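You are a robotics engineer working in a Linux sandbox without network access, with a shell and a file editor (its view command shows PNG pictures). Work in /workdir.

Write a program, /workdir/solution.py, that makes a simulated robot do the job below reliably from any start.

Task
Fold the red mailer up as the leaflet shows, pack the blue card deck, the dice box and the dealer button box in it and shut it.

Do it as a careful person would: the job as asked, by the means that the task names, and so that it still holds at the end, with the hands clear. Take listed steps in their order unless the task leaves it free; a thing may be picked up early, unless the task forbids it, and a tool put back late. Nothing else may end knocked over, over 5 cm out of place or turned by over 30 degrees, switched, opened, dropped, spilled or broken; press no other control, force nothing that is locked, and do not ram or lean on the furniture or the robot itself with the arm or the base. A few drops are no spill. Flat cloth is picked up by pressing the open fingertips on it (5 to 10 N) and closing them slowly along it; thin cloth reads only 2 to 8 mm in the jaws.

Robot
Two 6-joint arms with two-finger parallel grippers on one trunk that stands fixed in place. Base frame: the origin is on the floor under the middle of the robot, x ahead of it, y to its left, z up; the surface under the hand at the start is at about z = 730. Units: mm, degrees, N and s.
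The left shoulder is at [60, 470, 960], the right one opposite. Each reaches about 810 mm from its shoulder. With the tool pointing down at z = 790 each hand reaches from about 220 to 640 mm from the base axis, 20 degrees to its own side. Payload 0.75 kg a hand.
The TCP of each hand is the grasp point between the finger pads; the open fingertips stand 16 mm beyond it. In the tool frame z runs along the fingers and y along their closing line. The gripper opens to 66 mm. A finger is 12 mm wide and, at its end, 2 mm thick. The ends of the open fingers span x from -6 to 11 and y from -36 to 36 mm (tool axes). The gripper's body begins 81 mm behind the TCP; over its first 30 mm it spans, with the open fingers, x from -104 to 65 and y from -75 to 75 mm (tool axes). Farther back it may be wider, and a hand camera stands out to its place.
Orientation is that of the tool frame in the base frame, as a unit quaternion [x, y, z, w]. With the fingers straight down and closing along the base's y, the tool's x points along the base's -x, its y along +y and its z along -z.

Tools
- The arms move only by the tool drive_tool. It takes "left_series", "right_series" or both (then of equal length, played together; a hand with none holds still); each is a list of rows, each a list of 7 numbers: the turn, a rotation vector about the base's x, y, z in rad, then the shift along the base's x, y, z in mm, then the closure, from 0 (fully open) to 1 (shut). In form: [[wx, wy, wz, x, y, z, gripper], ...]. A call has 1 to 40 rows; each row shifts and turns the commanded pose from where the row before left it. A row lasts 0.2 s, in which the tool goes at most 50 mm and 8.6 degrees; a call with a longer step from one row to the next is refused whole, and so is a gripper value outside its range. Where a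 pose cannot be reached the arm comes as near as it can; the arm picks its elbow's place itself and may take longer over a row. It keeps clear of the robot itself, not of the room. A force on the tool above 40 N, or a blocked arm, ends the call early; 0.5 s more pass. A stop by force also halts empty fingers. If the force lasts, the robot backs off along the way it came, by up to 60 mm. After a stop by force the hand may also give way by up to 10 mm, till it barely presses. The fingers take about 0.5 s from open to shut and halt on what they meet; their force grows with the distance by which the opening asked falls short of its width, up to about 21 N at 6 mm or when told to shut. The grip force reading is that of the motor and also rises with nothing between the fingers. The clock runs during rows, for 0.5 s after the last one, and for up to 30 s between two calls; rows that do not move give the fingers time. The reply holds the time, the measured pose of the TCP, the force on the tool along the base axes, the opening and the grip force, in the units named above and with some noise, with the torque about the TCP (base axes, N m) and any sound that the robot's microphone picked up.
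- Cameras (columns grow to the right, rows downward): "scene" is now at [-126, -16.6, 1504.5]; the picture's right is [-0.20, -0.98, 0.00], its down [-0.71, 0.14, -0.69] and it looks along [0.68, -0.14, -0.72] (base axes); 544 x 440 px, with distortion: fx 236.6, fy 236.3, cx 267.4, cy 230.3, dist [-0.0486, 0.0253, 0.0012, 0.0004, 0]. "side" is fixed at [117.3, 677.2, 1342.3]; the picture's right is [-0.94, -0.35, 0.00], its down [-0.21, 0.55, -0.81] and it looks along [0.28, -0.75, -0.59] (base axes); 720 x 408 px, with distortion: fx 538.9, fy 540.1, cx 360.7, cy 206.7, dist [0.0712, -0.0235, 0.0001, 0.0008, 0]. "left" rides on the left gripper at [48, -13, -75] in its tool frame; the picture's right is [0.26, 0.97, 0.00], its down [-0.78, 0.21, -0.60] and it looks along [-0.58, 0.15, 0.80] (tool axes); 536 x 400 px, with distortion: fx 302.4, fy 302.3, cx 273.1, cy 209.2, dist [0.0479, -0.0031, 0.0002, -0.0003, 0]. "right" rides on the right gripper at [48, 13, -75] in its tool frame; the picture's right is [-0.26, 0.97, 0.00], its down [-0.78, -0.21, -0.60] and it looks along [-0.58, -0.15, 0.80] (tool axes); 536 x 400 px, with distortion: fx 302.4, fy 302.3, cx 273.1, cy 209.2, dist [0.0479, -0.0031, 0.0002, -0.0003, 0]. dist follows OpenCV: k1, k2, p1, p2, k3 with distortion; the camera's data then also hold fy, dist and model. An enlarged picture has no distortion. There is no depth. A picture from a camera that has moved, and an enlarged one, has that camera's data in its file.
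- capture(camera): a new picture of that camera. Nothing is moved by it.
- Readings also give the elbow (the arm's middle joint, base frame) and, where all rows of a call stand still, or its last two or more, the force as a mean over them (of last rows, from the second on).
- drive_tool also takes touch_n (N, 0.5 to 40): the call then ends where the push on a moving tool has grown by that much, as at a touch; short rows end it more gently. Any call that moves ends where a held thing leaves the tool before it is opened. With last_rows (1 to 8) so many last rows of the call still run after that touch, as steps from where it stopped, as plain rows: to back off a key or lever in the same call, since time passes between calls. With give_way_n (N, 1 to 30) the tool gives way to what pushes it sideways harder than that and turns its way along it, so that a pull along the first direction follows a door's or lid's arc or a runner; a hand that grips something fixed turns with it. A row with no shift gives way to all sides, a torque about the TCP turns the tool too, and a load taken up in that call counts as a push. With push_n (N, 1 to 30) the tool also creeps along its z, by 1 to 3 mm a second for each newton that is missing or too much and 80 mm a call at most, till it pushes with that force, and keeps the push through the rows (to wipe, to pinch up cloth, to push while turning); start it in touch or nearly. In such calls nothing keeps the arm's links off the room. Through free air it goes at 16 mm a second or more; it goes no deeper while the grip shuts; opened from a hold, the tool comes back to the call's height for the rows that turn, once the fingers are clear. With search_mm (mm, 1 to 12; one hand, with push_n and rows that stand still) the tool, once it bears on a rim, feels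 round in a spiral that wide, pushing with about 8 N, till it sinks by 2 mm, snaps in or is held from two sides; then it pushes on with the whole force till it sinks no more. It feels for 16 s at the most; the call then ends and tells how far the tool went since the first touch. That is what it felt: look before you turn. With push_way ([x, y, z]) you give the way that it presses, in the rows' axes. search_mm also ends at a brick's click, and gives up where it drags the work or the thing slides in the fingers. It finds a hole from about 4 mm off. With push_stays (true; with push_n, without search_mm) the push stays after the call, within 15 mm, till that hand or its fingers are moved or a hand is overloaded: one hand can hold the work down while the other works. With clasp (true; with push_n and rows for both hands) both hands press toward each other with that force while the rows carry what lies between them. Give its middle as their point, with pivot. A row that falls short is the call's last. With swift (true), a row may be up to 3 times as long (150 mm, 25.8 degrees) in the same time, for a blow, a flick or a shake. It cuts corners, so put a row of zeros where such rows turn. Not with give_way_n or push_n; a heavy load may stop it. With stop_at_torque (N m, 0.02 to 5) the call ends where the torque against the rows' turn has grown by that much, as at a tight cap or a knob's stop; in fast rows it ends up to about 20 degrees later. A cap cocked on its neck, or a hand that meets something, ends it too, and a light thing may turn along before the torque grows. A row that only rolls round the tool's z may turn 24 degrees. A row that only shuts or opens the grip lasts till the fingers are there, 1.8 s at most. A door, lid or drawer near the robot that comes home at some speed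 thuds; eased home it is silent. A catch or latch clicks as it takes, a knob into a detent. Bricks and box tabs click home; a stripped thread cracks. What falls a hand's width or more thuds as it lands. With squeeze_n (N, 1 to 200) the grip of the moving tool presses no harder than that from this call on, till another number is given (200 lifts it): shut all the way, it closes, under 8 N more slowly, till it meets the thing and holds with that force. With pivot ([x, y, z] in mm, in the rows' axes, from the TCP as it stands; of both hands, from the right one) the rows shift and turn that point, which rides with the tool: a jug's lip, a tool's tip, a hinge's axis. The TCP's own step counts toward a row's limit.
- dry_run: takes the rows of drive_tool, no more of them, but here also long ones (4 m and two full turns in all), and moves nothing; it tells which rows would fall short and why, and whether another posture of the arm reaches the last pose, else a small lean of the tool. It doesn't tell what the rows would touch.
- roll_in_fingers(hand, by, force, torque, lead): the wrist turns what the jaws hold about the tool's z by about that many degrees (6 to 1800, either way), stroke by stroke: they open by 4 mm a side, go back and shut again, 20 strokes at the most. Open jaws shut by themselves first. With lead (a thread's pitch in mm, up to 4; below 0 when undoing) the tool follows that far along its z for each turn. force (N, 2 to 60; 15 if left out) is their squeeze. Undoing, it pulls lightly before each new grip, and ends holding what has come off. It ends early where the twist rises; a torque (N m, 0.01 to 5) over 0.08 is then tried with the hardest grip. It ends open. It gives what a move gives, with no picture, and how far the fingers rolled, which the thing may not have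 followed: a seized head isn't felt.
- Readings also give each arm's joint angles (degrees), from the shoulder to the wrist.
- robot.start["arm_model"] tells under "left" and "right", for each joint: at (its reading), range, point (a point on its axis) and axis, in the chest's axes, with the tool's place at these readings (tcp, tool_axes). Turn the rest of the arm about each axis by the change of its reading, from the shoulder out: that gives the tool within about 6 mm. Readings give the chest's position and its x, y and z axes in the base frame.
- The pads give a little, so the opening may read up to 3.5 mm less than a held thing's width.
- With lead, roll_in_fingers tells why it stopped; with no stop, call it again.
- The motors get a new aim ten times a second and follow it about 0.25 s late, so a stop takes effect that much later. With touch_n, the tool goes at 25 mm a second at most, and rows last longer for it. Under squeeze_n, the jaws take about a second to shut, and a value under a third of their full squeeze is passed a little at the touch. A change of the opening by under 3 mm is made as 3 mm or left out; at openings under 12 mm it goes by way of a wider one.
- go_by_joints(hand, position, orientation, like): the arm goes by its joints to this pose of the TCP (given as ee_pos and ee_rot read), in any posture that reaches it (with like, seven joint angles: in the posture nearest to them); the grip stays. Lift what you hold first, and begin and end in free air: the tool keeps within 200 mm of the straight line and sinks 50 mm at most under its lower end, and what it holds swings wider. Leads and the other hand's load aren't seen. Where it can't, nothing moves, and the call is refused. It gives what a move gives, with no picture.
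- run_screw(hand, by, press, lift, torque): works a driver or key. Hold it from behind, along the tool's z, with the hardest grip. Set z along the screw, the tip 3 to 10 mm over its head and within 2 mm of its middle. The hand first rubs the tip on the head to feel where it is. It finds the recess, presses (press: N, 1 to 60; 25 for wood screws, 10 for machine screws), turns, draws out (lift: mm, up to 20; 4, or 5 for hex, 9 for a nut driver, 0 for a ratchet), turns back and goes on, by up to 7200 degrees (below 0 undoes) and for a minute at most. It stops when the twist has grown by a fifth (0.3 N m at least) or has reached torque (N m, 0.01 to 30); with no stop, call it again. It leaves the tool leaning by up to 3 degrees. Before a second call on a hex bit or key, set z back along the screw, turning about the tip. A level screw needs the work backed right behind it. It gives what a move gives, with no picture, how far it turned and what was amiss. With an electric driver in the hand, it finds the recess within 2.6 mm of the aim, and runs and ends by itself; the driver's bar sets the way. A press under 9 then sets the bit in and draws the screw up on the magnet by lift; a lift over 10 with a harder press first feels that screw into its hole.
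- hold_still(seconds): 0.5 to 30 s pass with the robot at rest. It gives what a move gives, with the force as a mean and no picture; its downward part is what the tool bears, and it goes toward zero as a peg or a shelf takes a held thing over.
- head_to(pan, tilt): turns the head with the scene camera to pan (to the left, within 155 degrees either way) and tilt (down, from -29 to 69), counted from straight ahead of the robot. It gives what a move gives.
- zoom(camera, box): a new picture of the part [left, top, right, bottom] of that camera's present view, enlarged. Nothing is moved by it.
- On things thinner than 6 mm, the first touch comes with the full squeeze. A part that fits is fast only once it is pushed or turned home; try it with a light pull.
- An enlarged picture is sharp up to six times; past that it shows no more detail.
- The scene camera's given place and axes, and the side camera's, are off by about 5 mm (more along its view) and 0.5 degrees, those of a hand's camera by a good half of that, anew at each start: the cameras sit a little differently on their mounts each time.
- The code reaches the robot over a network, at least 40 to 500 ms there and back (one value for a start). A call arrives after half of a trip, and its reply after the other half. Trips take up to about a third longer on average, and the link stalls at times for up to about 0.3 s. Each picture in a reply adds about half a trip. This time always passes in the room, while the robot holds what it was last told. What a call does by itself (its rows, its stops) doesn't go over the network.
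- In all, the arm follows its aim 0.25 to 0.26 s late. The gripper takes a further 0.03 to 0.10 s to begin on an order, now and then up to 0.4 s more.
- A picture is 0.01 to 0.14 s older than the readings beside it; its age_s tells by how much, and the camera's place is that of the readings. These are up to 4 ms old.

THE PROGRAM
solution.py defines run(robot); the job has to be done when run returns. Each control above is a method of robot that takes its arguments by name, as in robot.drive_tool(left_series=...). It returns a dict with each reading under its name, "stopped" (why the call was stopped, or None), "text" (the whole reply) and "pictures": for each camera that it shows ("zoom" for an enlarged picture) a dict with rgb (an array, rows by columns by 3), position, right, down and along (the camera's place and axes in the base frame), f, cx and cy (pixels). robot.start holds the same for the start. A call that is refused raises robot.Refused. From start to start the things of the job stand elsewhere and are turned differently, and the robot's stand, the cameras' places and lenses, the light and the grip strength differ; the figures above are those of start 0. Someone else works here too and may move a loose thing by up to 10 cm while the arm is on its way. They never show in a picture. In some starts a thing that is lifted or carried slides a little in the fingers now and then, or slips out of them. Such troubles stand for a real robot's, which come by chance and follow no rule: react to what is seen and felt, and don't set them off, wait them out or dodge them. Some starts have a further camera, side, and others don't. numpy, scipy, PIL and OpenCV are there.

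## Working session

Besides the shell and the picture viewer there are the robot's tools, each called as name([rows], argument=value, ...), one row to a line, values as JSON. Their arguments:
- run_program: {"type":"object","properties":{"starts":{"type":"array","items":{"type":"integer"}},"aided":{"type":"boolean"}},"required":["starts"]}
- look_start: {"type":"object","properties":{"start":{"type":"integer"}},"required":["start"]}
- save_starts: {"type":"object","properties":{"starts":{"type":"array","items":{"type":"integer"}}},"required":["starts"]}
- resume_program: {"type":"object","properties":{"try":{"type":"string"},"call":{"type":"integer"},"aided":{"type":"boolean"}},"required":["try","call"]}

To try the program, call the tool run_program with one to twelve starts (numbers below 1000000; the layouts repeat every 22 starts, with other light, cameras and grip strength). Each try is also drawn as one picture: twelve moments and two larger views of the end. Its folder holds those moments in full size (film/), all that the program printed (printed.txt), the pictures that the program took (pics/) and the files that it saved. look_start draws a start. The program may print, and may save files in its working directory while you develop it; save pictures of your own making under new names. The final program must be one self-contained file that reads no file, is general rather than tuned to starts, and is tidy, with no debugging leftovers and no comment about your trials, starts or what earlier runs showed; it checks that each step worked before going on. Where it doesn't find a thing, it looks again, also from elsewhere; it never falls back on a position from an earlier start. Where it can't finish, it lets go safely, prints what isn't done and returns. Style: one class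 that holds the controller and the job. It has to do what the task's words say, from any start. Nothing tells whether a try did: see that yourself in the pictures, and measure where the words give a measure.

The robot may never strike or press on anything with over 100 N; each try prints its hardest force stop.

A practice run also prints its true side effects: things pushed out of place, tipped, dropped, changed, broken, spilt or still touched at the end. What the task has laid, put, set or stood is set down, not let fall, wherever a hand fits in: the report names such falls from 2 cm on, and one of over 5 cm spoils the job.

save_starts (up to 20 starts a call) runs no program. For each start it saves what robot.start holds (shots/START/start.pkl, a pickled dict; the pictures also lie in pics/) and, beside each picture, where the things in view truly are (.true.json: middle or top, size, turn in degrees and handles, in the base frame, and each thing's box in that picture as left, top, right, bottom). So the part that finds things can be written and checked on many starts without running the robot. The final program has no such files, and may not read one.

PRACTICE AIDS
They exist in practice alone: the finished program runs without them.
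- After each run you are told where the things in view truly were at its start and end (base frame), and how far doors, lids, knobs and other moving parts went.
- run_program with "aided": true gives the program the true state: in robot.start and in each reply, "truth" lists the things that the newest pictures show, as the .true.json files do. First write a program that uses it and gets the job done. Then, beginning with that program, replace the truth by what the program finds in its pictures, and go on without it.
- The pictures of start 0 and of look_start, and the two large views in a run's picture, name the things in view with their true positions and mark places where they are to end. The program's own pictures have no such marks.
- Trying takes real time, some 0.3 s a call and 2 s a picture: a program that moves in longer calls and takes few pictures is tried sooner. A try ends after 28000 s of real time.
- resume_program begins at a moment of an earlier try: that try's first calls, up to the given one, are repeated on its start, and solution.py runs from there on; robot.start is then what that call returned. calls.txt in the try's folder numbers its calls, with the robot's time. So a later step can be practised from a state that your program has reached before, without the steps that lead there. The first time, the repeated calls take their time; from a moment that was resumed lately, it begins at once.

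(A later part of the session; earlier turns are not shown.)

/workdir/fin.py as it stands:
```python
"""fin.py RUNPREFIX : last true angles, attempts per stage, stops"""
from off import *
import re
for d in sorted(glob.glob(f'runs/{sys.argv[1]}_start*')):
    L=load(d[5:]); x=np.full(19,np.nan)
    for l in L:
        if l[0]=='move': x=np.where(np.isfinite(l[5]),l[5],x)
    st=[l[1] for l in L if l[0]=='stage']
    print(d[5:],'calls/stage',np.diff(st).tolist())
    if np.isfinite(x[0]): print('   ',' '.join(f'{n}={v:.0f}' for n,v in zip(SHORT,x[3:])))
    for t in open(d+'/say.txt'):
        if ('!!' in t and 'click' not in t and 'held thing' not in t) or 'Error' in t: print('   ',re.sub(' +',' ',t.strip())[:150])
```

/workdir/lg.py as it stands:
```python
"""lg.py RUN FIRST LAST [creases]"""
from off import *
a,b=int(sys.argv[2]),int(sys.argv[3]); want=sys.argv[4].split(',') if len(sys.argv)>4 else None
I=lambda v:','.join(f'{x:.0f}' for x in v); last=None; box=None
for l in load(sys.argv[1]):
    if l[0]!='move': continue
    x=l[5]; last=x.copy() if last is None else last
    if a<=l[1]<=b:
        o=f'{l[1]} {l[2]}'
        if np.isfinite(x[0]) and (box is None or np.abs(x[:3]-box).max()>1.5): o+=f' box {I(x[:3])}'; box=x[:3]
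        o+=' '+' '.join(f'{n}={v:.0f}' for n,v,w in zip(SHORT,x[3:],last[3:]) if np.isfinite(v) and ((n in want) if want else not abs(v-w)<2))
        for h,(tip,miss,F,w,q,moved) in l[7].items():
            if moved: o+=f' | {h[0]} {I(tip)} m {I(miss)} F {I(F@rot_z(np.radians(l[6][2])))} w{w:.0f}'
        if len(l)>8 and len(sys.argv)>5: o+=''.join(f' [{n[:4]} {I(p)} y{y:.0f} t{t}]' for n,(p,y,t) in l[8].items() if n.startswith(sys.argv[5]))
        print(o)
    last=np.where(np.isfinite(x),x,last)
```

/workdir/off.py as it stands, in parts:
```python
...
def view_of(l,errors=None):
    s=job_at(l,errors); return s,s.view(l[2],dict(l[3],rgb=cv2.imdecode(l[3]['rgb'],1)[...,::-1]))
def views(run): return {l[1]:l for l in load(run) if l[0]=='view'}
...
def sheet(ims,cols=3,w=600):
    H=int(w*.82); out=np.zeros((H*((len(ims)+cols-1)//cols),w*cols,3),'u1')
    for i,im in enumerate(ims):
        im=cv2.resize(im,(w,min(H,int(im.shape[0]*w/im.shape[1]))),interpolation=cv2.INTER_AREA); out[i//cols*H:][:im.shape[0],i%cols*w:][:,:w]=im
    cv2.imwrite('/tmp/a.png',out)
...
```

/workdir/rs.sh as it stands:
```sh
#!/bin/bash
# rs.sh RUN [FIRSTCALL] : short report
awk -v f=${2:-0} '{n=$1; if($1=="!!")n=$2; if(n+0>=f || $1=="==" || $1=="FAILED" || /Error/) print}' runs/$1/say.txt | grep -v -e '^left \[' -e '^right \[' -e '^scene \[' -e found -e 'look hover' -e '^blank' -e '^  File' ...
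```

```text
truly, at the end (base frame, mm): red mailer middle [385.0, -5.0, 731.0], turned -103.0 degrees; blue card deck middle [394.0, 20.0, 742.0], turned 78.0 degrees; red mailer inside top [389.0, -6.0, 733.0], turned -103.0 degrees; dice box middle [377.0, -45.0, 742.0], turned -14.0 degrees; dealer button box middle [395.0, 22.0, 759.0], turned -103.0 degrees; red mailer right wall top middle [363.0, -97.0, 799.0], turned to 92.4 degrees (shut 90.0, open 0.0); red mailer right outer wall middle [362.0, -101.0, 766.0], turned to 89.6 degrees (shut 90.0, open 0.0); red mailer right back ear middle [394.0, -105.0, 764.0], turned to 89.5 degrees (shut 90.0, open 0.0); red mailer right front ear middle [331.0, -90.0, 765.0], turned to 89.5 degrees (shut 90.0, open 0.0); red mailer right inner wall middle [364.0, -94.0, 766.0], turned to 87.0 degrees (shut 90.0, open 0.0); red mailer left front ear middle [375.0, 96.0, 765.0], turned to 89.5 degrees (shut 90.0, open 0.0); red mailer left wall top middle [407.0, 88.0, 799.0], turned to 93.1 degrees (shut 90.0, open 0.0); red mailer right lid wing middle [367.0, -86.0, 772.0], turned to 99.0 degrees (shut 90.0, open 0.0); red mailer left outer wall middle [407.0, 91.0, 766.0], turned to 89.6 degrees (shut 90.0, open 0.0); red mailer left inner wall middle [406.0, 84.0, 766.0], turned to 86.3 degrees (shut 90.0, open 0.0); red mailer left lid wing middle [405.0, 78.0, 772.0], turned to 94.5 degrees (shut 90.0, open 0.0)
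truly, parts that move: red mailer right lid wing turns from 90 (shut) to 0 (open) degrees: 0 at the start, 0 to 172 on the way, 99 at the end; red mailer right back ear turns from 90 (shut) to 0 (open) degrees: 0 at the start, -19.9 to 157.2 on the way, 89.5 at the end; red mailer left outer wall turns from 90 (shut) to 0 (open) degrees: -0 at the start, -0 to 90.4 on the way, 89.6 at the end; red mailer left back ear turns from 90 (shut) to 0 (open) degrees: 0 at the start, -19.9 to 152.7 on the way, 89.5 at the end; red mailer left wall top turns from 90 (shut) to 0 (open) degrees: 0 at the start, -0.6 to 99.8 on the way, 93.1 at the end; red mailer left inner wall turns from 90 (shut) to 0 (open) degrees: 0 at the start, -0.1 to 109.1 on the way, 86.3 at the end; red mailer right wall top turns from 90 (shut) to 0 (open) degrees: 0 at the start, -1.1 to 99.7 on the way, 92.4 at the end; red mailer right inner wall turns from 90 (shut) to 0 (open) degrees: 0 at the start, -0.1 to 110.1 on the way, 87 at the end

start 22: the program ran to its end; ended at 1126 s after 495 calls; force stops 3, the hardest at 40 N; side effects: none; picture: runs/064_start22/film.png
truly, at the start (base frame, mm): red mailer middle [312.0, -46.0, 731.0], turned -83.0 degrees; blue card deck middle [551.0, 270.0, 739.0], turned -101.0 degrees; red mailer inside top [316.0, -45.0, 733.0], turned -83.0 degrees; dice box middle [527.0, -207.0, 739.0], turned 27.0 degrees; dealer button box middle [532.0, -305.0, 738.0], turned 78.0 degrees; red mailer right inner wall middle [338.0, -251.0, 731.0], turned to 0.0 degrees (shut 90.0, open 0.0); red mailer right wall top middle [333.0, -214.0, 731.0], turned to 0.0 degrees (shut 90.0, open 0.0); red mailer right outer wall middle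 [329.0, -177.0, 731.0], turned to -0.0 degrees (shut 90.0, open 0.0); red mailer right back ear middle [418.0, -154.0, 731.0], turned to 0.0 degrees (shut 90.0, open 0.0); red mailer right front ear middle [236.0, -177.0, 731.0], turned to -0.0 degrees (shut 90.0, open 0.0); red mailer right lid wing middle [509.0, -134.0, 731.0], turned to 0.0 degrees (shut 90.0, open 0.0); red mailer back wall middle [404.0, -34.0, 731.0], turned to -0.0 degrees (shut 90.0, open 0.0); red mailer left outer wall middle [295.0, 86.0, 731.0], turned to -0.0 degrees (shut 90.0, open 0.0); red mailer left wall top middle [291.0, 123.0, 731.0], turned to 0.0 degrees (shut 90.0, open 0.0); red mailer left front ear middle [206.0, 63.0, 731.0], turned to -0.0 degrees (shut 90.0, open 0.0); red mailer left inner wall middle [286.0, 159.0, 731.0], turned to 0.0 degrees (shut 90.0, open 0.0)
truly, at the end (base frame, mm): red mailer middle [376.0, 0.0, 731.0], turned -94.0 degrees; blue card deck middle [378.0, 24.0, 742.0], turned -94.0 degrees; red mailer inside top [380.0, -1.0, 733.0], turned -94.0 degrees; dice box middle [379.0, -37.0, 742.0], turned -3.0 degrees; dealer button box middle [376.0, 27.0, 759.0], turned 87.0 degrees; red mailer right wall top middle [370.0, -95.0, 799.0], turned to 92.1 degrees (shut 90.0, open 0.0); red mailer left wall top middle [382.0, 95.0, 800.0], turned to 80.3 degrees (shut 90.0, open 0.0); red mailer right outer wall middle [369.0, -99.0, 766.0], turned to 89.6 degrees (shut 90.0, open 0.0); red mailer right front ear middle [337.0, -93.0, 765.0], turned to 89.5 degrees (shut 90.0, open 0.0); red mailer left front ear middle [349.0, 97.0, 765.0], turned to 89.5 degrees (shut 90.0, open 0.0); red mailer left outer wall middle [382.0, 98.0, 766.0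], turned to 89.7 degrees (shut 90.0, open 0.0); red mailer right inner wall middle [370.0, -92.0, 766.0], turned to 87.3 degrees (shut 90.0, open 0.0); red mailer right back ear middle [401.0, -97.0, 764.0], turned to 89.5 degrees (shut 90.0, open 0.0); red mailer left inner wall middle [382.0, 91.0, 767.0], turned to 99.0 degrees (shut 90.0, open 0.0); red mailer right lid wing middle [371.0, -83.0, 772.0], turned to 100.0 degrees (shut 90.0, open 0.0); red mailer left lid wing middle [383.0, 85.0, 772.0], turned to 92.0 degrees (shut 90.0, open 0.0)
truly, parts that move: red mailer right inner wall turns from 90 (shut) to 0 (open) degrees: 0 at the start, -0.2 to 110.8 on the way, 87.3 at the end; red mailer right wall top turns from 90 (shut) to 0 (open) degrees: 0 at the start, -0.7 to 99.3 on the way, 92.1 at the end; red mailer right outer wall turns from 90 (shut) to 0 (open) degrees: -0 at the start, -0 to 90.4 on the way, 89.6 at the end; red mailer right back ear turns from 90 (shut) to 0 (open) degrees: 0 at the start, -21.3 to 159.2 on the way, 89.5 at the end; red mailer right front ear turns from 90 (shut) to 0 (open) degrees: -0 at the start, -64.6 to 165 on the way, 89.5 at the end; red mailer right lid wing turns from 90 (shut) to 0 (open) degrees: 0 at the start, 0 to 172 on the way, 100 at the end; red mailer back wall turns from 90 (shut) to 0 (open) degrees: -0 at the start, -0.1 to 145.1 on the way, 91.1 at the end; red mailer left outer wall turns from 90 (shut) to 0 (open) degrees: -0 at the start, -0.1 to 90.4 on the way, 89.7 at the end

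start 34: the program ran to its end; ended at 1077 s after 448 calls; force stops 0; side effects: none; picture: runs/064_start34/film.png
truly, at the start (base frame, mm): red mailer middle [264.0, 23.0, 731.0], turned -108.0 degrees; blue card deck middle [515.0, 314.0, 739.0], turned -142.0 degrees; red mailer inside top [268.0, 21.0, 733.0], turned -108.0 degrees; dice box middle [431.0, -311.0, 739.0], turned 71.0 degrees; dealer button box middle [515.0, -197.0, 738.0], turned -17.0 degrees; red mailer left back ear middle [388.0, 110.0, 731.0], turned to 0.0 degrees (shut 90.0, open 0.0); red mailer left outer wall middle [304.0, 149.0, 731.0], turned to -0.0 degrees (shut 90.0, open 0.0); red mailer left wall top middle [316.0, 184.0, 731.0], turned to 0.0 degrees (shut 90.0, open 0.0); red mailer back wall middle [353.0, -6.0, 731.0], turned to -0.0 degrees (shut 90.0, open 0.0); red mailer left inner wall middle [327.0, 219.0, 731.0], turned to 0.0 degrees (shut 90.0, open 0.0); red mailer left front ear middle [214.0, 166.0, 731.0], turned to -0.0 degrees (shut 90.0, open 0.0); red mailer left lid wing middle [474.0, 74.0, 731.0], turned to 0.0 degrees (shut 90.0, open 0.0); red mailer right lid wing middle [406.0, -140.0, 731.0], turned to 0.0 degrees (shut 90.0, open 0.0); red mailer right back ear middle [315.0, -121.0, 731.0], turned to 0.0 degrees (shut 90.0, open 0.0); red mailer front wall middle [176.0, 51.0, 731.0], turned to 0.0 degrees (shut 90.0, open 0.0); red mailer lid middle [440.0, -33.0, 731.0], turned to -0.0 degrees (shut 90.0, open 0.0)
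truly, at the end (base frame, mm): red mailer middle [373.0, 2.0, 731.0], turned -94.0 degrees; blue card deck middle [376.0, 28.0, 742.0], turned -94.0 degrees; red mailer inside top [377.0, 1.0, 733.0], turned -94.0 degrees; dice box middle [370.0, -34.0, 742.0], turned -4.0 degrees; dealer button box middle [374.0, 27.0, 759.0], turned -4.0 degrees; red mailer right wall top middle [367.0, -93.0, 799.0], turned to 91.4 degrees (shut 90.0, open 0.0); red mailer left wall top middle [380.0, 97.0, 799.0], turned to 90.9 degrees (shut 90.0, open 0.0); red mailer left front ear middle [347.0, 99.0, 765.0], turned to 89.5 degrees (shut 90.0, open 0.0); red mailer right outer wall middle [367.0, -97.0, 766.0], turned to 89.6 degrees (shut 90.0, open 0.0); red mailer right front ear middle [334.0, -91.0, 765.0], turned to 89.5 degrees (shut 90.0, open 0.0); red mailer left outer wall middle [380.0, 100.0, 766.0], turned to 89.6 degrees (shut 90.0, open 0.0); red mailer right inner wall middle [367.0, -90.0, 766.0], turned to 88.0 degrees (shut 90.0, open 0.0); red mailer left inner wall middle [379.0, 93.0, 766.0], turned to 88.5 degrees (shut 90.0, open 0.0); red mailer right back ear middle [399.0, -95.0, 764.0], turned to 89.5 degrees (shut 90.0, open 0.0); red mailer left lid wing middle [380.0, 87.0, 772.0], turned to 92.5 degrees (shut 90.0, open 0.0); red mailer right lid wing middle [369.0, -81.0, 772.0], turned to 99.4 degrees (shut 90.0, open 0.0)
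truly, parts that move: red mailer left back ear turns from 90 (shut) to 0 (open) degrees: 0 at the start, -18.1 to 158.8 on the way, 89.5 at the end; red mailer left outer wall turns from 90 (shut) to 0 (open) degrees: -0 at the start, -0.1 to 90.4 on the way, 89.6 at the end; red mailer left wall top turns from 90 (shut) to 0 (open) degrees: 0 at the start, -1.4 to 99.9 on the way, 90.9 at the end; red mailer back wall turns from 90 (shut) to 0 (open) degrees: -0 at the start, -0.1 to 143.8 on the way, 91.1 at the end; red mailer left inner wall turns from 90 (shut) to 0 (open) degrees: 0 at the start, -0.1 to 108.3 on the way, 88.5 at the end; red mailer left front ear turns from 90 (shut) to 0 (open) degrees: -0 at the start, -67 to 163.3 on the way, 89.5 at the end; red mailer left lid wing turns from 90 (shut) to 0 (open) degrees: 0 at the start, 0 to 172 on the way, 92.5 at the end; red mailer right lid wing turns from 90 (shut) to 0 (open) degrees: 0 at the start, -0.2 to 172 on the way, 99.4 at the end

start 24: the program ran to its end; ended at 1138 s after 447 calls; force stops 0; side effects: none; picture: runs/064_start24/film.png
truly, at the start (base frame, mm): red mailer middle [296.0, -7.0, 731.0], turned -60.0 degrees; blue card deck middle [459.0, 239.0, 739.0], turned 41.0 degrees; red mailer inside top [299.0, -5.0, 733.0], turned -60.0 degrees; dice box middle [395.0, -288.0, 739.0], turned 5.0 degrees; dealer button box middle [574.0, -313.0, 738.0], turned 63.0 degrees; red mailer right inner wall middle [397.0, -187.0, 731.0], turned to 0.0 degrees (shut 90.0, open 0.0); red mailer right wall top middle [379.0, -155.0, 731.0], turned to 0.0 degrees (shut 90.0, open 0.0); red mailer right outer wall middle [361.0, -122.0, 731.0], turned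 to -0.0 degrees (shut 90.0, open 0.0); red mailer right front ear middle [276.0, -158.0, 731.0], turned to -0.0 degrees (shut 90.0, open 0.0); red mailer right back ear middle [435.0, -67.0, 731.0], turned to 0.0 degrees (shut 90.0, open 0.0); red mailer left outer wall middle [230.0, 108.0, 731.0], turned to -0.0 degrees (shut 90.0, open 0.0); red mailer back wall middle [377.0, 39.0, 731.0], turned to -0.0 degrees (shut 90.0, open 0.0); red mailer left back ear middle [315.0, 144.0, 731.0], turned to 0.0 degrees (shut 90.0, open 0.0); red mailer left wall top middle [212.0, 141.0, 731.0], turned to 0.0 degrees (shut 90.0, open 0.0); red mailer front wall middle [215.0, -53.0, 731.0], turned to 0.0 degrees (shut 90.0, open 0.0); red mailer left front ear middle [156.0, 54.0, 731.0], turned to -0.0 degrees (shut 90.0, open 0.0)
truly, at the end (base frame, mm): red mailer middle [397.0, -4.0, 731.0], turned -100.0 degrees; blue card deck middle [407.0, 20.0, 742.0], turned 81.0 degrees; red mailer inside top [401.0, -5.0, 733.0], turned -100.0 degrees; dice box middle [395.0, -47.0, 742.0], turned -10.0 degrees; dealer button box middle [409.0, 22.0, 759.0], turned 80.0 degrees; red mailer right wall top middle [381.0, -98.0, 799.0], turned to 92.2 degrees (shut 90.0, open 0.0); red mailer right outer wall middle [380.0, -101.0, 766.0], turned to 89.6 degrees (shut 90.0, open 0.0); red mailer right front ear middle [348.0, -92.0, 765.0], turned to 89.5 degrees (shut 90.0, open 0.0); red mailer right inner wall middle [381.0, -94.0, 766.0], turned to 87.2 degrees (shut 90.0, open 0.0); red mailer right back ear middle [412.0, -104.0, 764.0], turned to 89.5 degrees (shut 90.0, open 0.0); red mailer right lid wing middle [382.0, -86.0, 776.0], turned to 99.1 degrees (shut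 90.0, open 0.0); red mailer left front ear middle [382.0, 95.0, 765.0], turned to 89.5 degrees (shut 90.0, open 0.0); red mailer left wall top middle [414.0, 89.0, 799.0], turned to 93.0 degrees (shut 90.0, open 0.0); red mailer left outer wall middle [415.0, 93.0, 766.0], turned to 89.6 degrees (shut 90.0, open 0.0); red mailer left lid wing middle [412.0, 80.0, 776.0], turned to 92.7 degrees (shut 90.0, open 0.0); red mailer left inner wall middle [414.0, 86.0, 766.0], turned to 86.4 degrees (shut 90.0, open 0.0)
truly, parts that move: red mailer right inner wall turns from 90 (shut) to 0 (open) degrees: 0 at the start, -0.2 to 110.2 on the way, 87.2 at the end; red mailer right wall top turns from 90 (shut) to 0 (open) degrees: 0 at the start, -1.6 to 99.3 on the way, 92.2 at the end; red mailer right outer wall turns from 90 (shut) to 0 (open) degrees: -0 at the start, -0 to 90.4 on the way, 89.6 at the end; red mailer right front ear turns from 90 (shut) to 0 (open) degrees: -0 at the start, -72.8 to 168.9 on the way, 89.5 at the end; red mailer right back ear turns from 90 (shut) to 0 (open) degrees: 0 at the start, -17.7 to 161.1 on the way, 89.5 at the end; red mailer left outer wall turns from 90 (shut) to 0 (open) degrees: -0 at the start, -0.1 to 90.4 on the way, 89.6 at the end; red mailer back wall turns from 90 (shut) to 0 (open) degrees: -0 at the start, -0 to 143.6 on the way, 91.1 at the end; red mailer left back ear turns from 90 (shut) to 0 (open) degrees: 0 at the start, -17.7 to 156.9 on the way, 89.5 at the end

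start 25: the program ran to its end; ended at 1165 s after 451 calls; force stops 0; side effects: none; picture: runs/064_start25/film.png
truly, at the start (base frame, mm): red mailer middle [261.0, -151.0, 731.0], turned -108.0 degrees; blue card deck middle [435.0, 97.0, 739.0], turned 102.0 degrees; red mailer inside top [265.0, -153.0, 733.0], turned -108.0 degrees; dice box middle [556.0, -379.0, 739.0], turned 164.0 degrees; dealer button box middle [379.0, -431.0, 738.0], turned 155.0 degrees; red mailer left outer wall middle [302.0, -26.0, 731.0], turned to -0.0 degrees (shut 90.0, open 0.0); red mailer left wall top middle [314.0, 10.0, 731.0], turned to 0.0 degrees (shut 90.0, open 0.0); red mailer left front ear middle [212.0, -8.0, 731.0], turned to -0.0 degrees (shut 90.0, open 0.0); red mailer left inner wall middle [325.0, 45.0, 731.0], turned to 0.0 degrees (shut 90.0, open 0.0); red mailer left back ear middle [386.0, -65.0, 731.0], turned to 0.0 degrees (shut 90.0, open 0.0); red mailer front wall middle [173.0, -123.0, 731.0], turned to 0.0 degrees (shut 90.0, open 0.0); red mailer right back ear middle [310.0, -295.0, 731.0], turned to 0.0 degrees (shut 90.0, open 0.0); red mailer right inner wall middle [197.0, -348.0, 731.0], turned to 0.0 degrees (shut 90.0, open 0.0); red mailer right wall top middle [208.0, -313.0, 731.0], turned to 0.0 degrees (shut 90.0, open 0.0); red mailer back wall middle [349.0, -180.0, 731.0], turned to -0.0 degrees (shut 90.0, open 0.0); red mailer right lid wing middle [401.0, -316.0, 731.0], turned to 0.0 degrees (shut 90.0, open 0.0)
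truly, at the end (base frame, mm): red mailer middle [371.0, 3.0, 731.0], turned -98.0 degrees; blue card deck middle [376.0, 28.0, 742.0], turned 82.0 degrees; red mailer inside top [375.0, 2.0, 733.0], turned -98.0 degrees; dice box middle [372.0, -38.0, 742.0], turned 172.0 degrees; dealer button box middle [376.0, 29.0, 759.0], turned 172.0 degrees; red mailer right wall top middle [358.0, -92.0, 799.0], turned to 92.4 degrees (shut 90.0, open 0.0); red mailer left wall top middle [384.0, 97.0, 799.0], turned to 93.4 degrees (shut 90.0, open 0.0); red mailer left front ear middle [351.0, 101.0, 765.0], turned to 89.5 degrees (shut 90.0, open 0.0); red mailer right outer wall middle [358.0, -95.0, 766.0], turned to 89.6 degrees (shut 90.0, open 0.0); red mailer right front ear middle [326.0, -87.0, 765.0], turned to 89.5 degrees (shut 90.0, open 0.0); red mailer right inner wall middle [359.0, -88.0, 766.0], turned to 86.9 degrees (shut 90.0, open 0.0); red mailer left outer wall middle [384.0, 100.0, 766.0], turned to 89.6 degrees (shut 90.0, open 0.0); red mailer right back ear middle [390.0, -96.0, 764.0], turned to 89.5 degrees (shut 90.0, open 0.0); red mailer right lid wing middle [361.0, -80.0, 772.0], turned to 99.4 degrees (shut 90.0, open 0.0); red mailer left inner wall middle [383.0, 93.0, 766.0], turned to 86.0 degrees (shut 90.0, open 0.0); red mailer left lid wing middle [384.0, 88.0, 772.0], turned to 92.4 degrees (shut 90.0, open 0.0)
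truly, parts that move: red mailer left outer wall turns from 90 (shut) to 0 (open) degrees: -0 at the start, -0.2 to 90.4 on the way, 89.6 at the end; red mailer left wall top turns from 90 (shut) to 0 (open) degrees: 0 at the start, -0.5 to 99.2 on the way, 93.4 at the end; red mailer left front ear turns from 90 (shut) to 0 (open) degrees: -0 at the start, -66.4 to 164.6 on the way, 89.5 at the end; red mailer left inner wall turns from 90 (shut) to 0 (open) degrees: 0 at the start, -0.1 to 110.4 on the way, 86 at the end; red mailer left back ear turns from 90 (shut) to 0 (open) degrees: 0 at the start, -20.2 to 160.1 on the way, 89.5 at the end; red mailer front wall turns from 90 (shut) to 0 (open) degrees: 0 at the start, 0 to 157.7 on the way, 89.2 at the end; red mailer right back ear turns from 90 (shut) to 0 (open) degrees: 0 at the start, -20.2 to 159.1 on the way, 89.5 at the end; red mailer right inner wall turns from 90 (shut) to 0 (open) degrees: 0 at the start, -0.2 to 112 on the way, 86.9 at the end
```

```bash
cd /workdir; cp -r src old/src_064; python fin.py 064; cat runs/064_start*/printed.txt | head; for d in runs/064_start*; do echo -n "$d: "; grep click $d/say.txt | grep -o -e 'click[, click]*' | tr '\n' '|'; echo; done
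```

```text
064_start22 calls/stage [38, 24, 16, 21, 18, 61, 32, 10, 35, 51, 36, 27, 30, 31, 34, 31]
    F=89 B=91 LID=91 TK=88 LFE=90 LBE=90 LW=92 LO=90 LT=80 LI=99 RFE=90 RBE=90 RW=100 RO=90 RT=92 RI=87
    !! 129 lift_edge 1032 ['stopped in row 13 (left hand): the force on the tool passed its limit at 40 N (the readings are from after the stop); the comm
    !! 143 lift_edge 1032 ['stopped in row 13 (left hand): the force on the tool passed its limit at 40 N (the readings are from after the stop); the comm
064_start24 calls/stage [38, 19, 14, 1, 18, 31, 34, 10, 36, 52, 39, 27, 25, 26, 46, 31]
    F=89 B=91 LID=88 TK=92 LFE=90 LBE=90 LW=93 LO=90 LT=93 LI=86 RFE=90 RBE=90 RW=99 RO=90 RT=92 RI=87
064_start25 calls/stage [38, 26, 1, 17, 26, 32, 33, 10, 34, 48, 41, 24, 29, 30, 32, 30]
    F=89 B=91 LID=91 TK=88 LFE=90 LBE=90 LW=92 LO=90 LT=93 LI=86 RFE=90 RBE=90 RW=99 RO=90 RT=92 RI=87
064_start26 calls/stage [38, 19, 15, 14, 25, 32, 37, 11, 34, 49, 40, 25, 24, 26, 33, 33]
    F=89 B=91 LID=91 TK=88 LFE=90 LBE=90 LW=92 LO=90 LT=94 LI=86 RFE=90 RBE=90 RW=100 RO=90 RT=92 RI=87
064_start30 calls/stage [38, 18, 18, 14, 17, 30, 34, 10, 35, 53, 42, 25, 25, 27, 35, 32]
    F=89 B=91 LID=91 TK=88 LFE=90 LBE=90 LW=92 LO=90 LT=93 LI=86 RFE=90 RBE=90 RW=100 RO=90 RT=88 RI=91
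064_start32 calls/stage [38, 30, 1, 14, 25, 48, 33, 10, 35, 53, 42, 30, 28, 28, 34, 34]
    F=89 B=91 LID=91 TK=88 LFE=90 LBE=90 LW=92 LO=90 LT=94 LI=86 RFE=90 RBE=90 RW=100 RO=90 RT=86 RI=94
    !! 120 lift_edge 1032 ['stopped in row 13 (left hand): the force on the tool passed its limit at 40 N (the readings are from after the stop); the comm
064_start33 calls/stage [38, 28, 16, 1, 17, 34, 35, 10, 37, 45, 35, 27, 31, 29, 35, 32]
    F=89 B=91 LID=91 TK=89 LFE=90 LBE=90 LW=92 LO=90 LT=83 LI=97 RFE=90 RBE=90 RW=99 RO=90 RT=85 RI=94
064_start34 calls/stage [38, 16, 14, 17, 26, 31, 33, 10, 33, 49, 41, 26, 24, 26, 33, 31]
    F=89 B=91 LID=91 TK=88 LFE=90 LBE=90 LW=92 LO=90 LT=91 LI=88 RFE=90 RBE=90 RW=99 RO=90 RT=91 RI=88
    !! 89 slide 950 ["right hand out of reach, approached as far as the arm can: row 4 (row 4: the arm would meet the robot's body; short by 5.0 mm and 1.
064_start35 calls/stage [38, 17, 17, 19, 17, 31, 35, 11, 36, 52, 42, 33, 25, 29, 32, 31]
    F=89 B=91 LID=91 TK=88 LFE=90 LBE=90 LW=92 LO=90 LT=94 LI=86 RFE=90 RBE=90 RW=99 RO=90 RT=92 RI=87
064_start40 calls/stage [38, 20, 17, 16, 25, 34, 37, 11, 37, 53, 37, 28, 29, 29, 35, 32]
    F=89 B=91 LID=91 TK=88 LFE=90 LBE=90 LW=94 LO=90 LT=93 LI=86 RFE=90 RBE=90 RW=99 RO=90 RT=92 RI=87
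runs/064_start22: click, click|click, click|
runs/064_start24: click, click|click, click|
runs/064_start25: click, click|click, click|
runs/064_start26: click, click|click, click|
runs/064_start30: click, click|click, click|
runs/064_start32: click, click|click, click|
runs/064_start33: click, click|click, click|
runs/064_start34: click, click|click, click|
runs/064_start35: click, click|click, click|
runs/064_start40: click, click|click, click|
```

```bash
cd /workdir && grep '!!' runs/064_start33/say.txt runs/064_start22/say.txt | cut -c1-330; ./rs.sh 064_start24 370 | tail -9 | sed -E 's/ (L|R)(FE|BE|O|T|I)=[-0-9]+(\([-+0-9]+\))?//g'; python lg.py 064_start24 380 450 LID,TK,RW,LW | grep -v -e retire -e hold_front; ls runs/064_start24/film
```

```text
runs/064_start33/say.txt:  !! 256 latch_side 1322 ['heard: click, click', 'stopped in row 13 (right hand): the force on the tool passed its limit at 40 N (the readings are from after the stop); the commanded pose is now the measured one']
runs/064_start33/say.txt:  !! 291 latch_side 1322 ['heard: click, click', 'stopped in row 13 (left hand): the force on the tool passed its limit at 40 N (the readings are from after the stop); the commanded pose is now the measured one']
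runs/064_start22/say.txt:  !! 129 lift_edge 1032 ['stopped in row 13 (left hand): the force on the tool passed its limit at 40 N (the readings are from after the stop); the commanded pose is now the measured one']
runs/064_start22/say.txt:  !! 143 lift_edge 1032 ['stopped in row 13 (left hand): the force on the tool passed its limit at 40 N (the readings are from after the stop); the commanded pose is now the measured one']
runs/064_start22/say.txt:  !! 291 bend_knee 1300 ['stopped in row 11 (right hand): the held thing left the tool; the commanded pose is now the measured one']
runs/064_start22/say.txt:  !! 297 latch_side 1322 ['heard: click, click']
runs/064_start22/say.txt:  !! 331 bend_knee 1300 ['stopped in row 12 (left hand): the held thing left the tool; the commanded pose is now the measured one']
runs/064_start22/say.txt:  !! 337 latch_side 1322 ['heard: click, click', 'stopped in row 13 (left hand): the force on the tool passed its limit at 40 N (the readings are from after the stop); the commanded pose is now the measured one']
 382 t912 fold_flaps [0.88] [367.3 -2. 0.5] err [2.3 -2. -0.5] F=89 B=89 LID=-9 TK=59
 390 t947 fold_flaps [0.78] [367.5 -2.1 0.4] err [2.5 -2.1 -0.6] F=89 B=89 LID=-7 TK=51 RW=94
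 402 t993 fold_flaps [0.76] [369.9 -1.5 0.7] err [1.9 -1.5 -0.3] F=89 B=89 LID=-5 TK=46 LW=94 RW=93
 413 t1026 fold_flaps [0.86] [375.1 0.4 2.6] err [2.1 -1.6 -0.4] F=89 B=89 LID=-4 TK=58 LW=94 RW=94
 416 t1038 fold_flaps [0.84] [374.9 0.4 2.6] err [1.9 -1.6 -0.4] F=89 B=89 LID=-5 TK=58 LW=93 RW=95(+3)
== 15 shutting the lid call 416 real 1035
 419 t1045 look_at_lid [0.88] [374.9 0.6 2.5] err [1.9 -1.4 -0.5] F=89 B=89 LID=-5 TK=58 LW=93 RW=94
 446 t1130 look_at_lid [0.84] [399.7 -6.5 -10.6] err [2.7 -2.5 -0.6] F=89 B=89 LID=89 TK=83(-9) LW=93 RW=95(-4)
== END call 447 real 1150
380 release box 365,0,1  | r 54,-202,208 m 2,-2,1 F 7,2,-6 w33
383 fold_wing RW=0 | r 118,-129,100 m -2,1,-0 F -9,-4,6 w66
384 fold_wing LID=-20 TK=58 RW=140 | r 93,-64,117 m 0,-3,0 F -11,-6,5 w66
385 fold_wing LID=-11 TK=57 RW=172 | r 67,-61,123 m -1,2,-1 F 9,6,-8 w5
386 release  | r 73,-203,124 m 5,-3,0 F 8,2,-9 w66
388 release LID=-12 TK=57 LW=0 RW=92 | l -69,200,117 m 4,-0,2 F 6,-6,-3 w30
395 fold_wing LW=0 | l 120,129,104 m 2,-1,1 F -9,3,5 w66
396 fold_wing LID=-20 TK=57 LW=136 | l 88,60,118 m -2,-1,-1 F -10,4,5 w66
397 fold_wing LID=-9 TK=57 LW=172 | l 64,59,124 m -1,-4,-0 F 9,-5,-8 w6
398 release  | l 68,202,124 m 2,2,-1 F 7,-2,-8 w66
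400 release LID=-10 TK=57 LW=93 RW=92 | r -67,-199,113 m 3,1,-2 F 6,6,-4 w30
407 fold_tuck TK=57 RW=92 | r 51,-109,212 m 2,1,-1 F -8,-4,2 w53
408 fold_tuck LID=-10 TK=57 RW=92 | r 47,-63,214 m -1,-2,1 F -8,-5,3 w53
409 fold_tuck TK=52 RW=92 | r 50,-62,216 m 2,-1,2 F -5,-3,5 w2
410 fold_tuck box 373,3,3 LID=-5 TK=62 RW=92 | r 41,-59,208 m -1,2,2 F -2,2,1 w2
411 release  | r 44,-201,207 m 1,-1,1 F 8,2,-6 w33
414 release LID=-5 TK=58 LW=93 RW=92 | l -67,200,115 m 2,-1,-0 F 5,-6,-3 w30
417 look_at_lid LID=-5 TK=58 LW=93 RW=92 | r 57,-252,202 m 2,-2,-3 F 4,-1,1 w66
425 lower_lid RW=92 | r 61,-131,141 m -1,-1,-1 F -9,-3,3 w66
426 lower_lid LID=-7 TK=58 RW=128 | r 64,-62,141 m 2,-1,-0 F -10,-4,3 w66
427 lower_lid LID=-5 TK=58 RW=162 | r 65,-61,142 m 3,-0,0 F -5,-4,1 w13
428 release LID=-5 TK=58 RW=162 | l -67,197,114 m 3,-3,-1 F 5,-7,-2 w30
430 lower_lid box 374,4,2 LID=47 TK=57 LW=93 RW=163 | r 4,-60,112 m -1,1,-3 F 0,0,6 w12
432 tuck_in LID=48 TK=57 LW=93 RW=163 | l -61,-44,165 m 4,-0,1 F -3,11,1 w0
433 tuck_in LID=48 TK=57 LW=93 RW=163 | l -66,-46,165 m -1,-2,1 F 0,0,2 w0
434 tuck_in box 394,-1,-7 LID=52 TK=111 LW=93 RW=163 | l -32,-43,111 m -1,1,-1 F -10,11,4 w0 | r 8,-66,107 m 3,-4,-8 F 4,0,4 w12
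435 tuck_in box 398,-4,-10 LID=66 TK=112 LW=93 RW=161 | l -37,-41,80 m 6,3,1 F -2,-0,3 w0 | r 1,-66,92 m 8,-5,-3 F 8,1,4 w12
436 tuck_in LID=66 TK=105 LW=93 RW=162 | l -76,-44,146 m -1,0,-4 F -1,1,-6 w0 | r -1,-66,92 m 6,-5,-4 F 4,2,5 w12
437 shut_lid LID=67 TK=105 LW=93 RW=162 | l -15,3,135 m 2,3,-0 F -6,9,-0 w0
438 shut_lid LID=67 TK=105 LW=93 RW=162 | l -27,1,112 m 0,1,-1 F 2,-2,5 w0
439 shut_lid LID=67 TK=104 LW=93 RW=99 | r -3,-171,96 m 4,-1,0 F 5,2,-8 w19
441 shut_lid LID=88 TK=92 LW=93 RW=99 | l -43,10,52 m -5,9,-22 F 1,-1,3 w0
442 release LID=88 TK=92 LW=93 RW=99 | l -39,2,129 m -2,2,-5 F -1,0,-5 w0
444 look_at_lid LID=88 TK=92 RW=99 | r 58,-251,204 m 3,-1,-1 F 2,-1,2 w66
00_0s.png
01_41s.png
02_85s.png
03_123s.png
04_181s.png
05_256s.png
06_362s.png
07_527s.png
08_728s.png
09_853s.png
10_1006s.png
11_1138s.png
```

View /workdir/runs/064_start24/film.png

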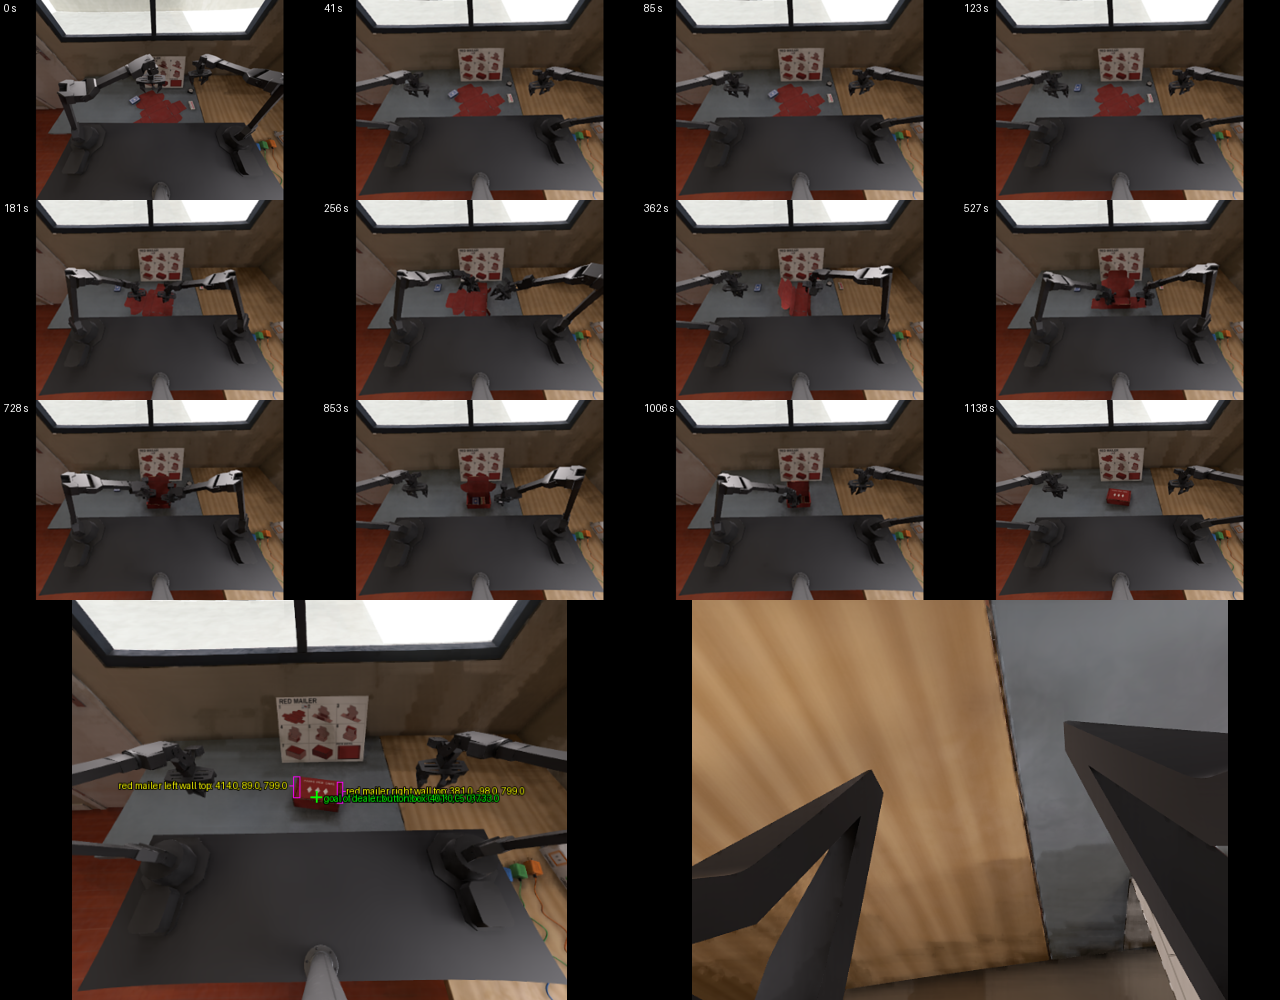

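```bash
cd /workdir && python - <<'E'
from off import *
ims=[]
for r in ('064_start24','064_start26'):
    V=views(r)
    for c in sorted(V)[-2:]:
        s,v=view_of(V[c]); ims.append(v['rgb'].clip(0,255).astype('u1')[...,::-1].copy())
sheet(ims,2,700)
E
for r in 064_start22 064_start25 064_start26 064_start30 064_start32 064_start33 064_start34 064_start35 064_start40 063_start16 063_start6; do echo -n "$r "; python lg.py $r 380 600 LID,TK | grep -e 'tuck_in' -e 'lower_lid box' | grep -o -e 'box [-0-9,]*' -e 'TK=1[0-9][0-9]' | tr '\n' ' '; echo; done
```

```text
064_start22 box 367,4,1 box 370,3,1 TK=117 box 377,-1,-3 TK=122 TK=105 
064_start25 box 358,7,0 box 371,4,-6 TK=118 box 373,3,-7 TK=122 TK=105 
064_start26 box 353,0,-1 TK=129 box 356,0,-3 TK=132 TK=106 
064_start30 box 363,-13,0 box 367,-15,-2 TK=117 box 371,-16,-4 TK=123 TK=105 
064_start32 box 367,-2,0 TK=124 box 373,-2,-3 TK=128 TK=106 
064_start33 box 390,1,-7 TK=110 box 395,-4,-11 TK=115 TK=105 
064_start34 box 369,4,0 box 371,4,-1 TK=120 box 375,2,-3 TK=127 TK=106 
064_start35 box 387,-7,-2 TK=116 box 391,-9,-3 TK=123 TK=106 
064_start40 box 367,2,-4 box 382,-2,-11 TK=112 box 386,-4,-13 TK=116 TK=105 
063_start16 box 373,6,-1 TK=110 box 392,-1,-7 TK=111 TK=104 
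063_start6 box 368,2,-1 box 379,0,-6 TK=120 TK=127 TK=106 
```

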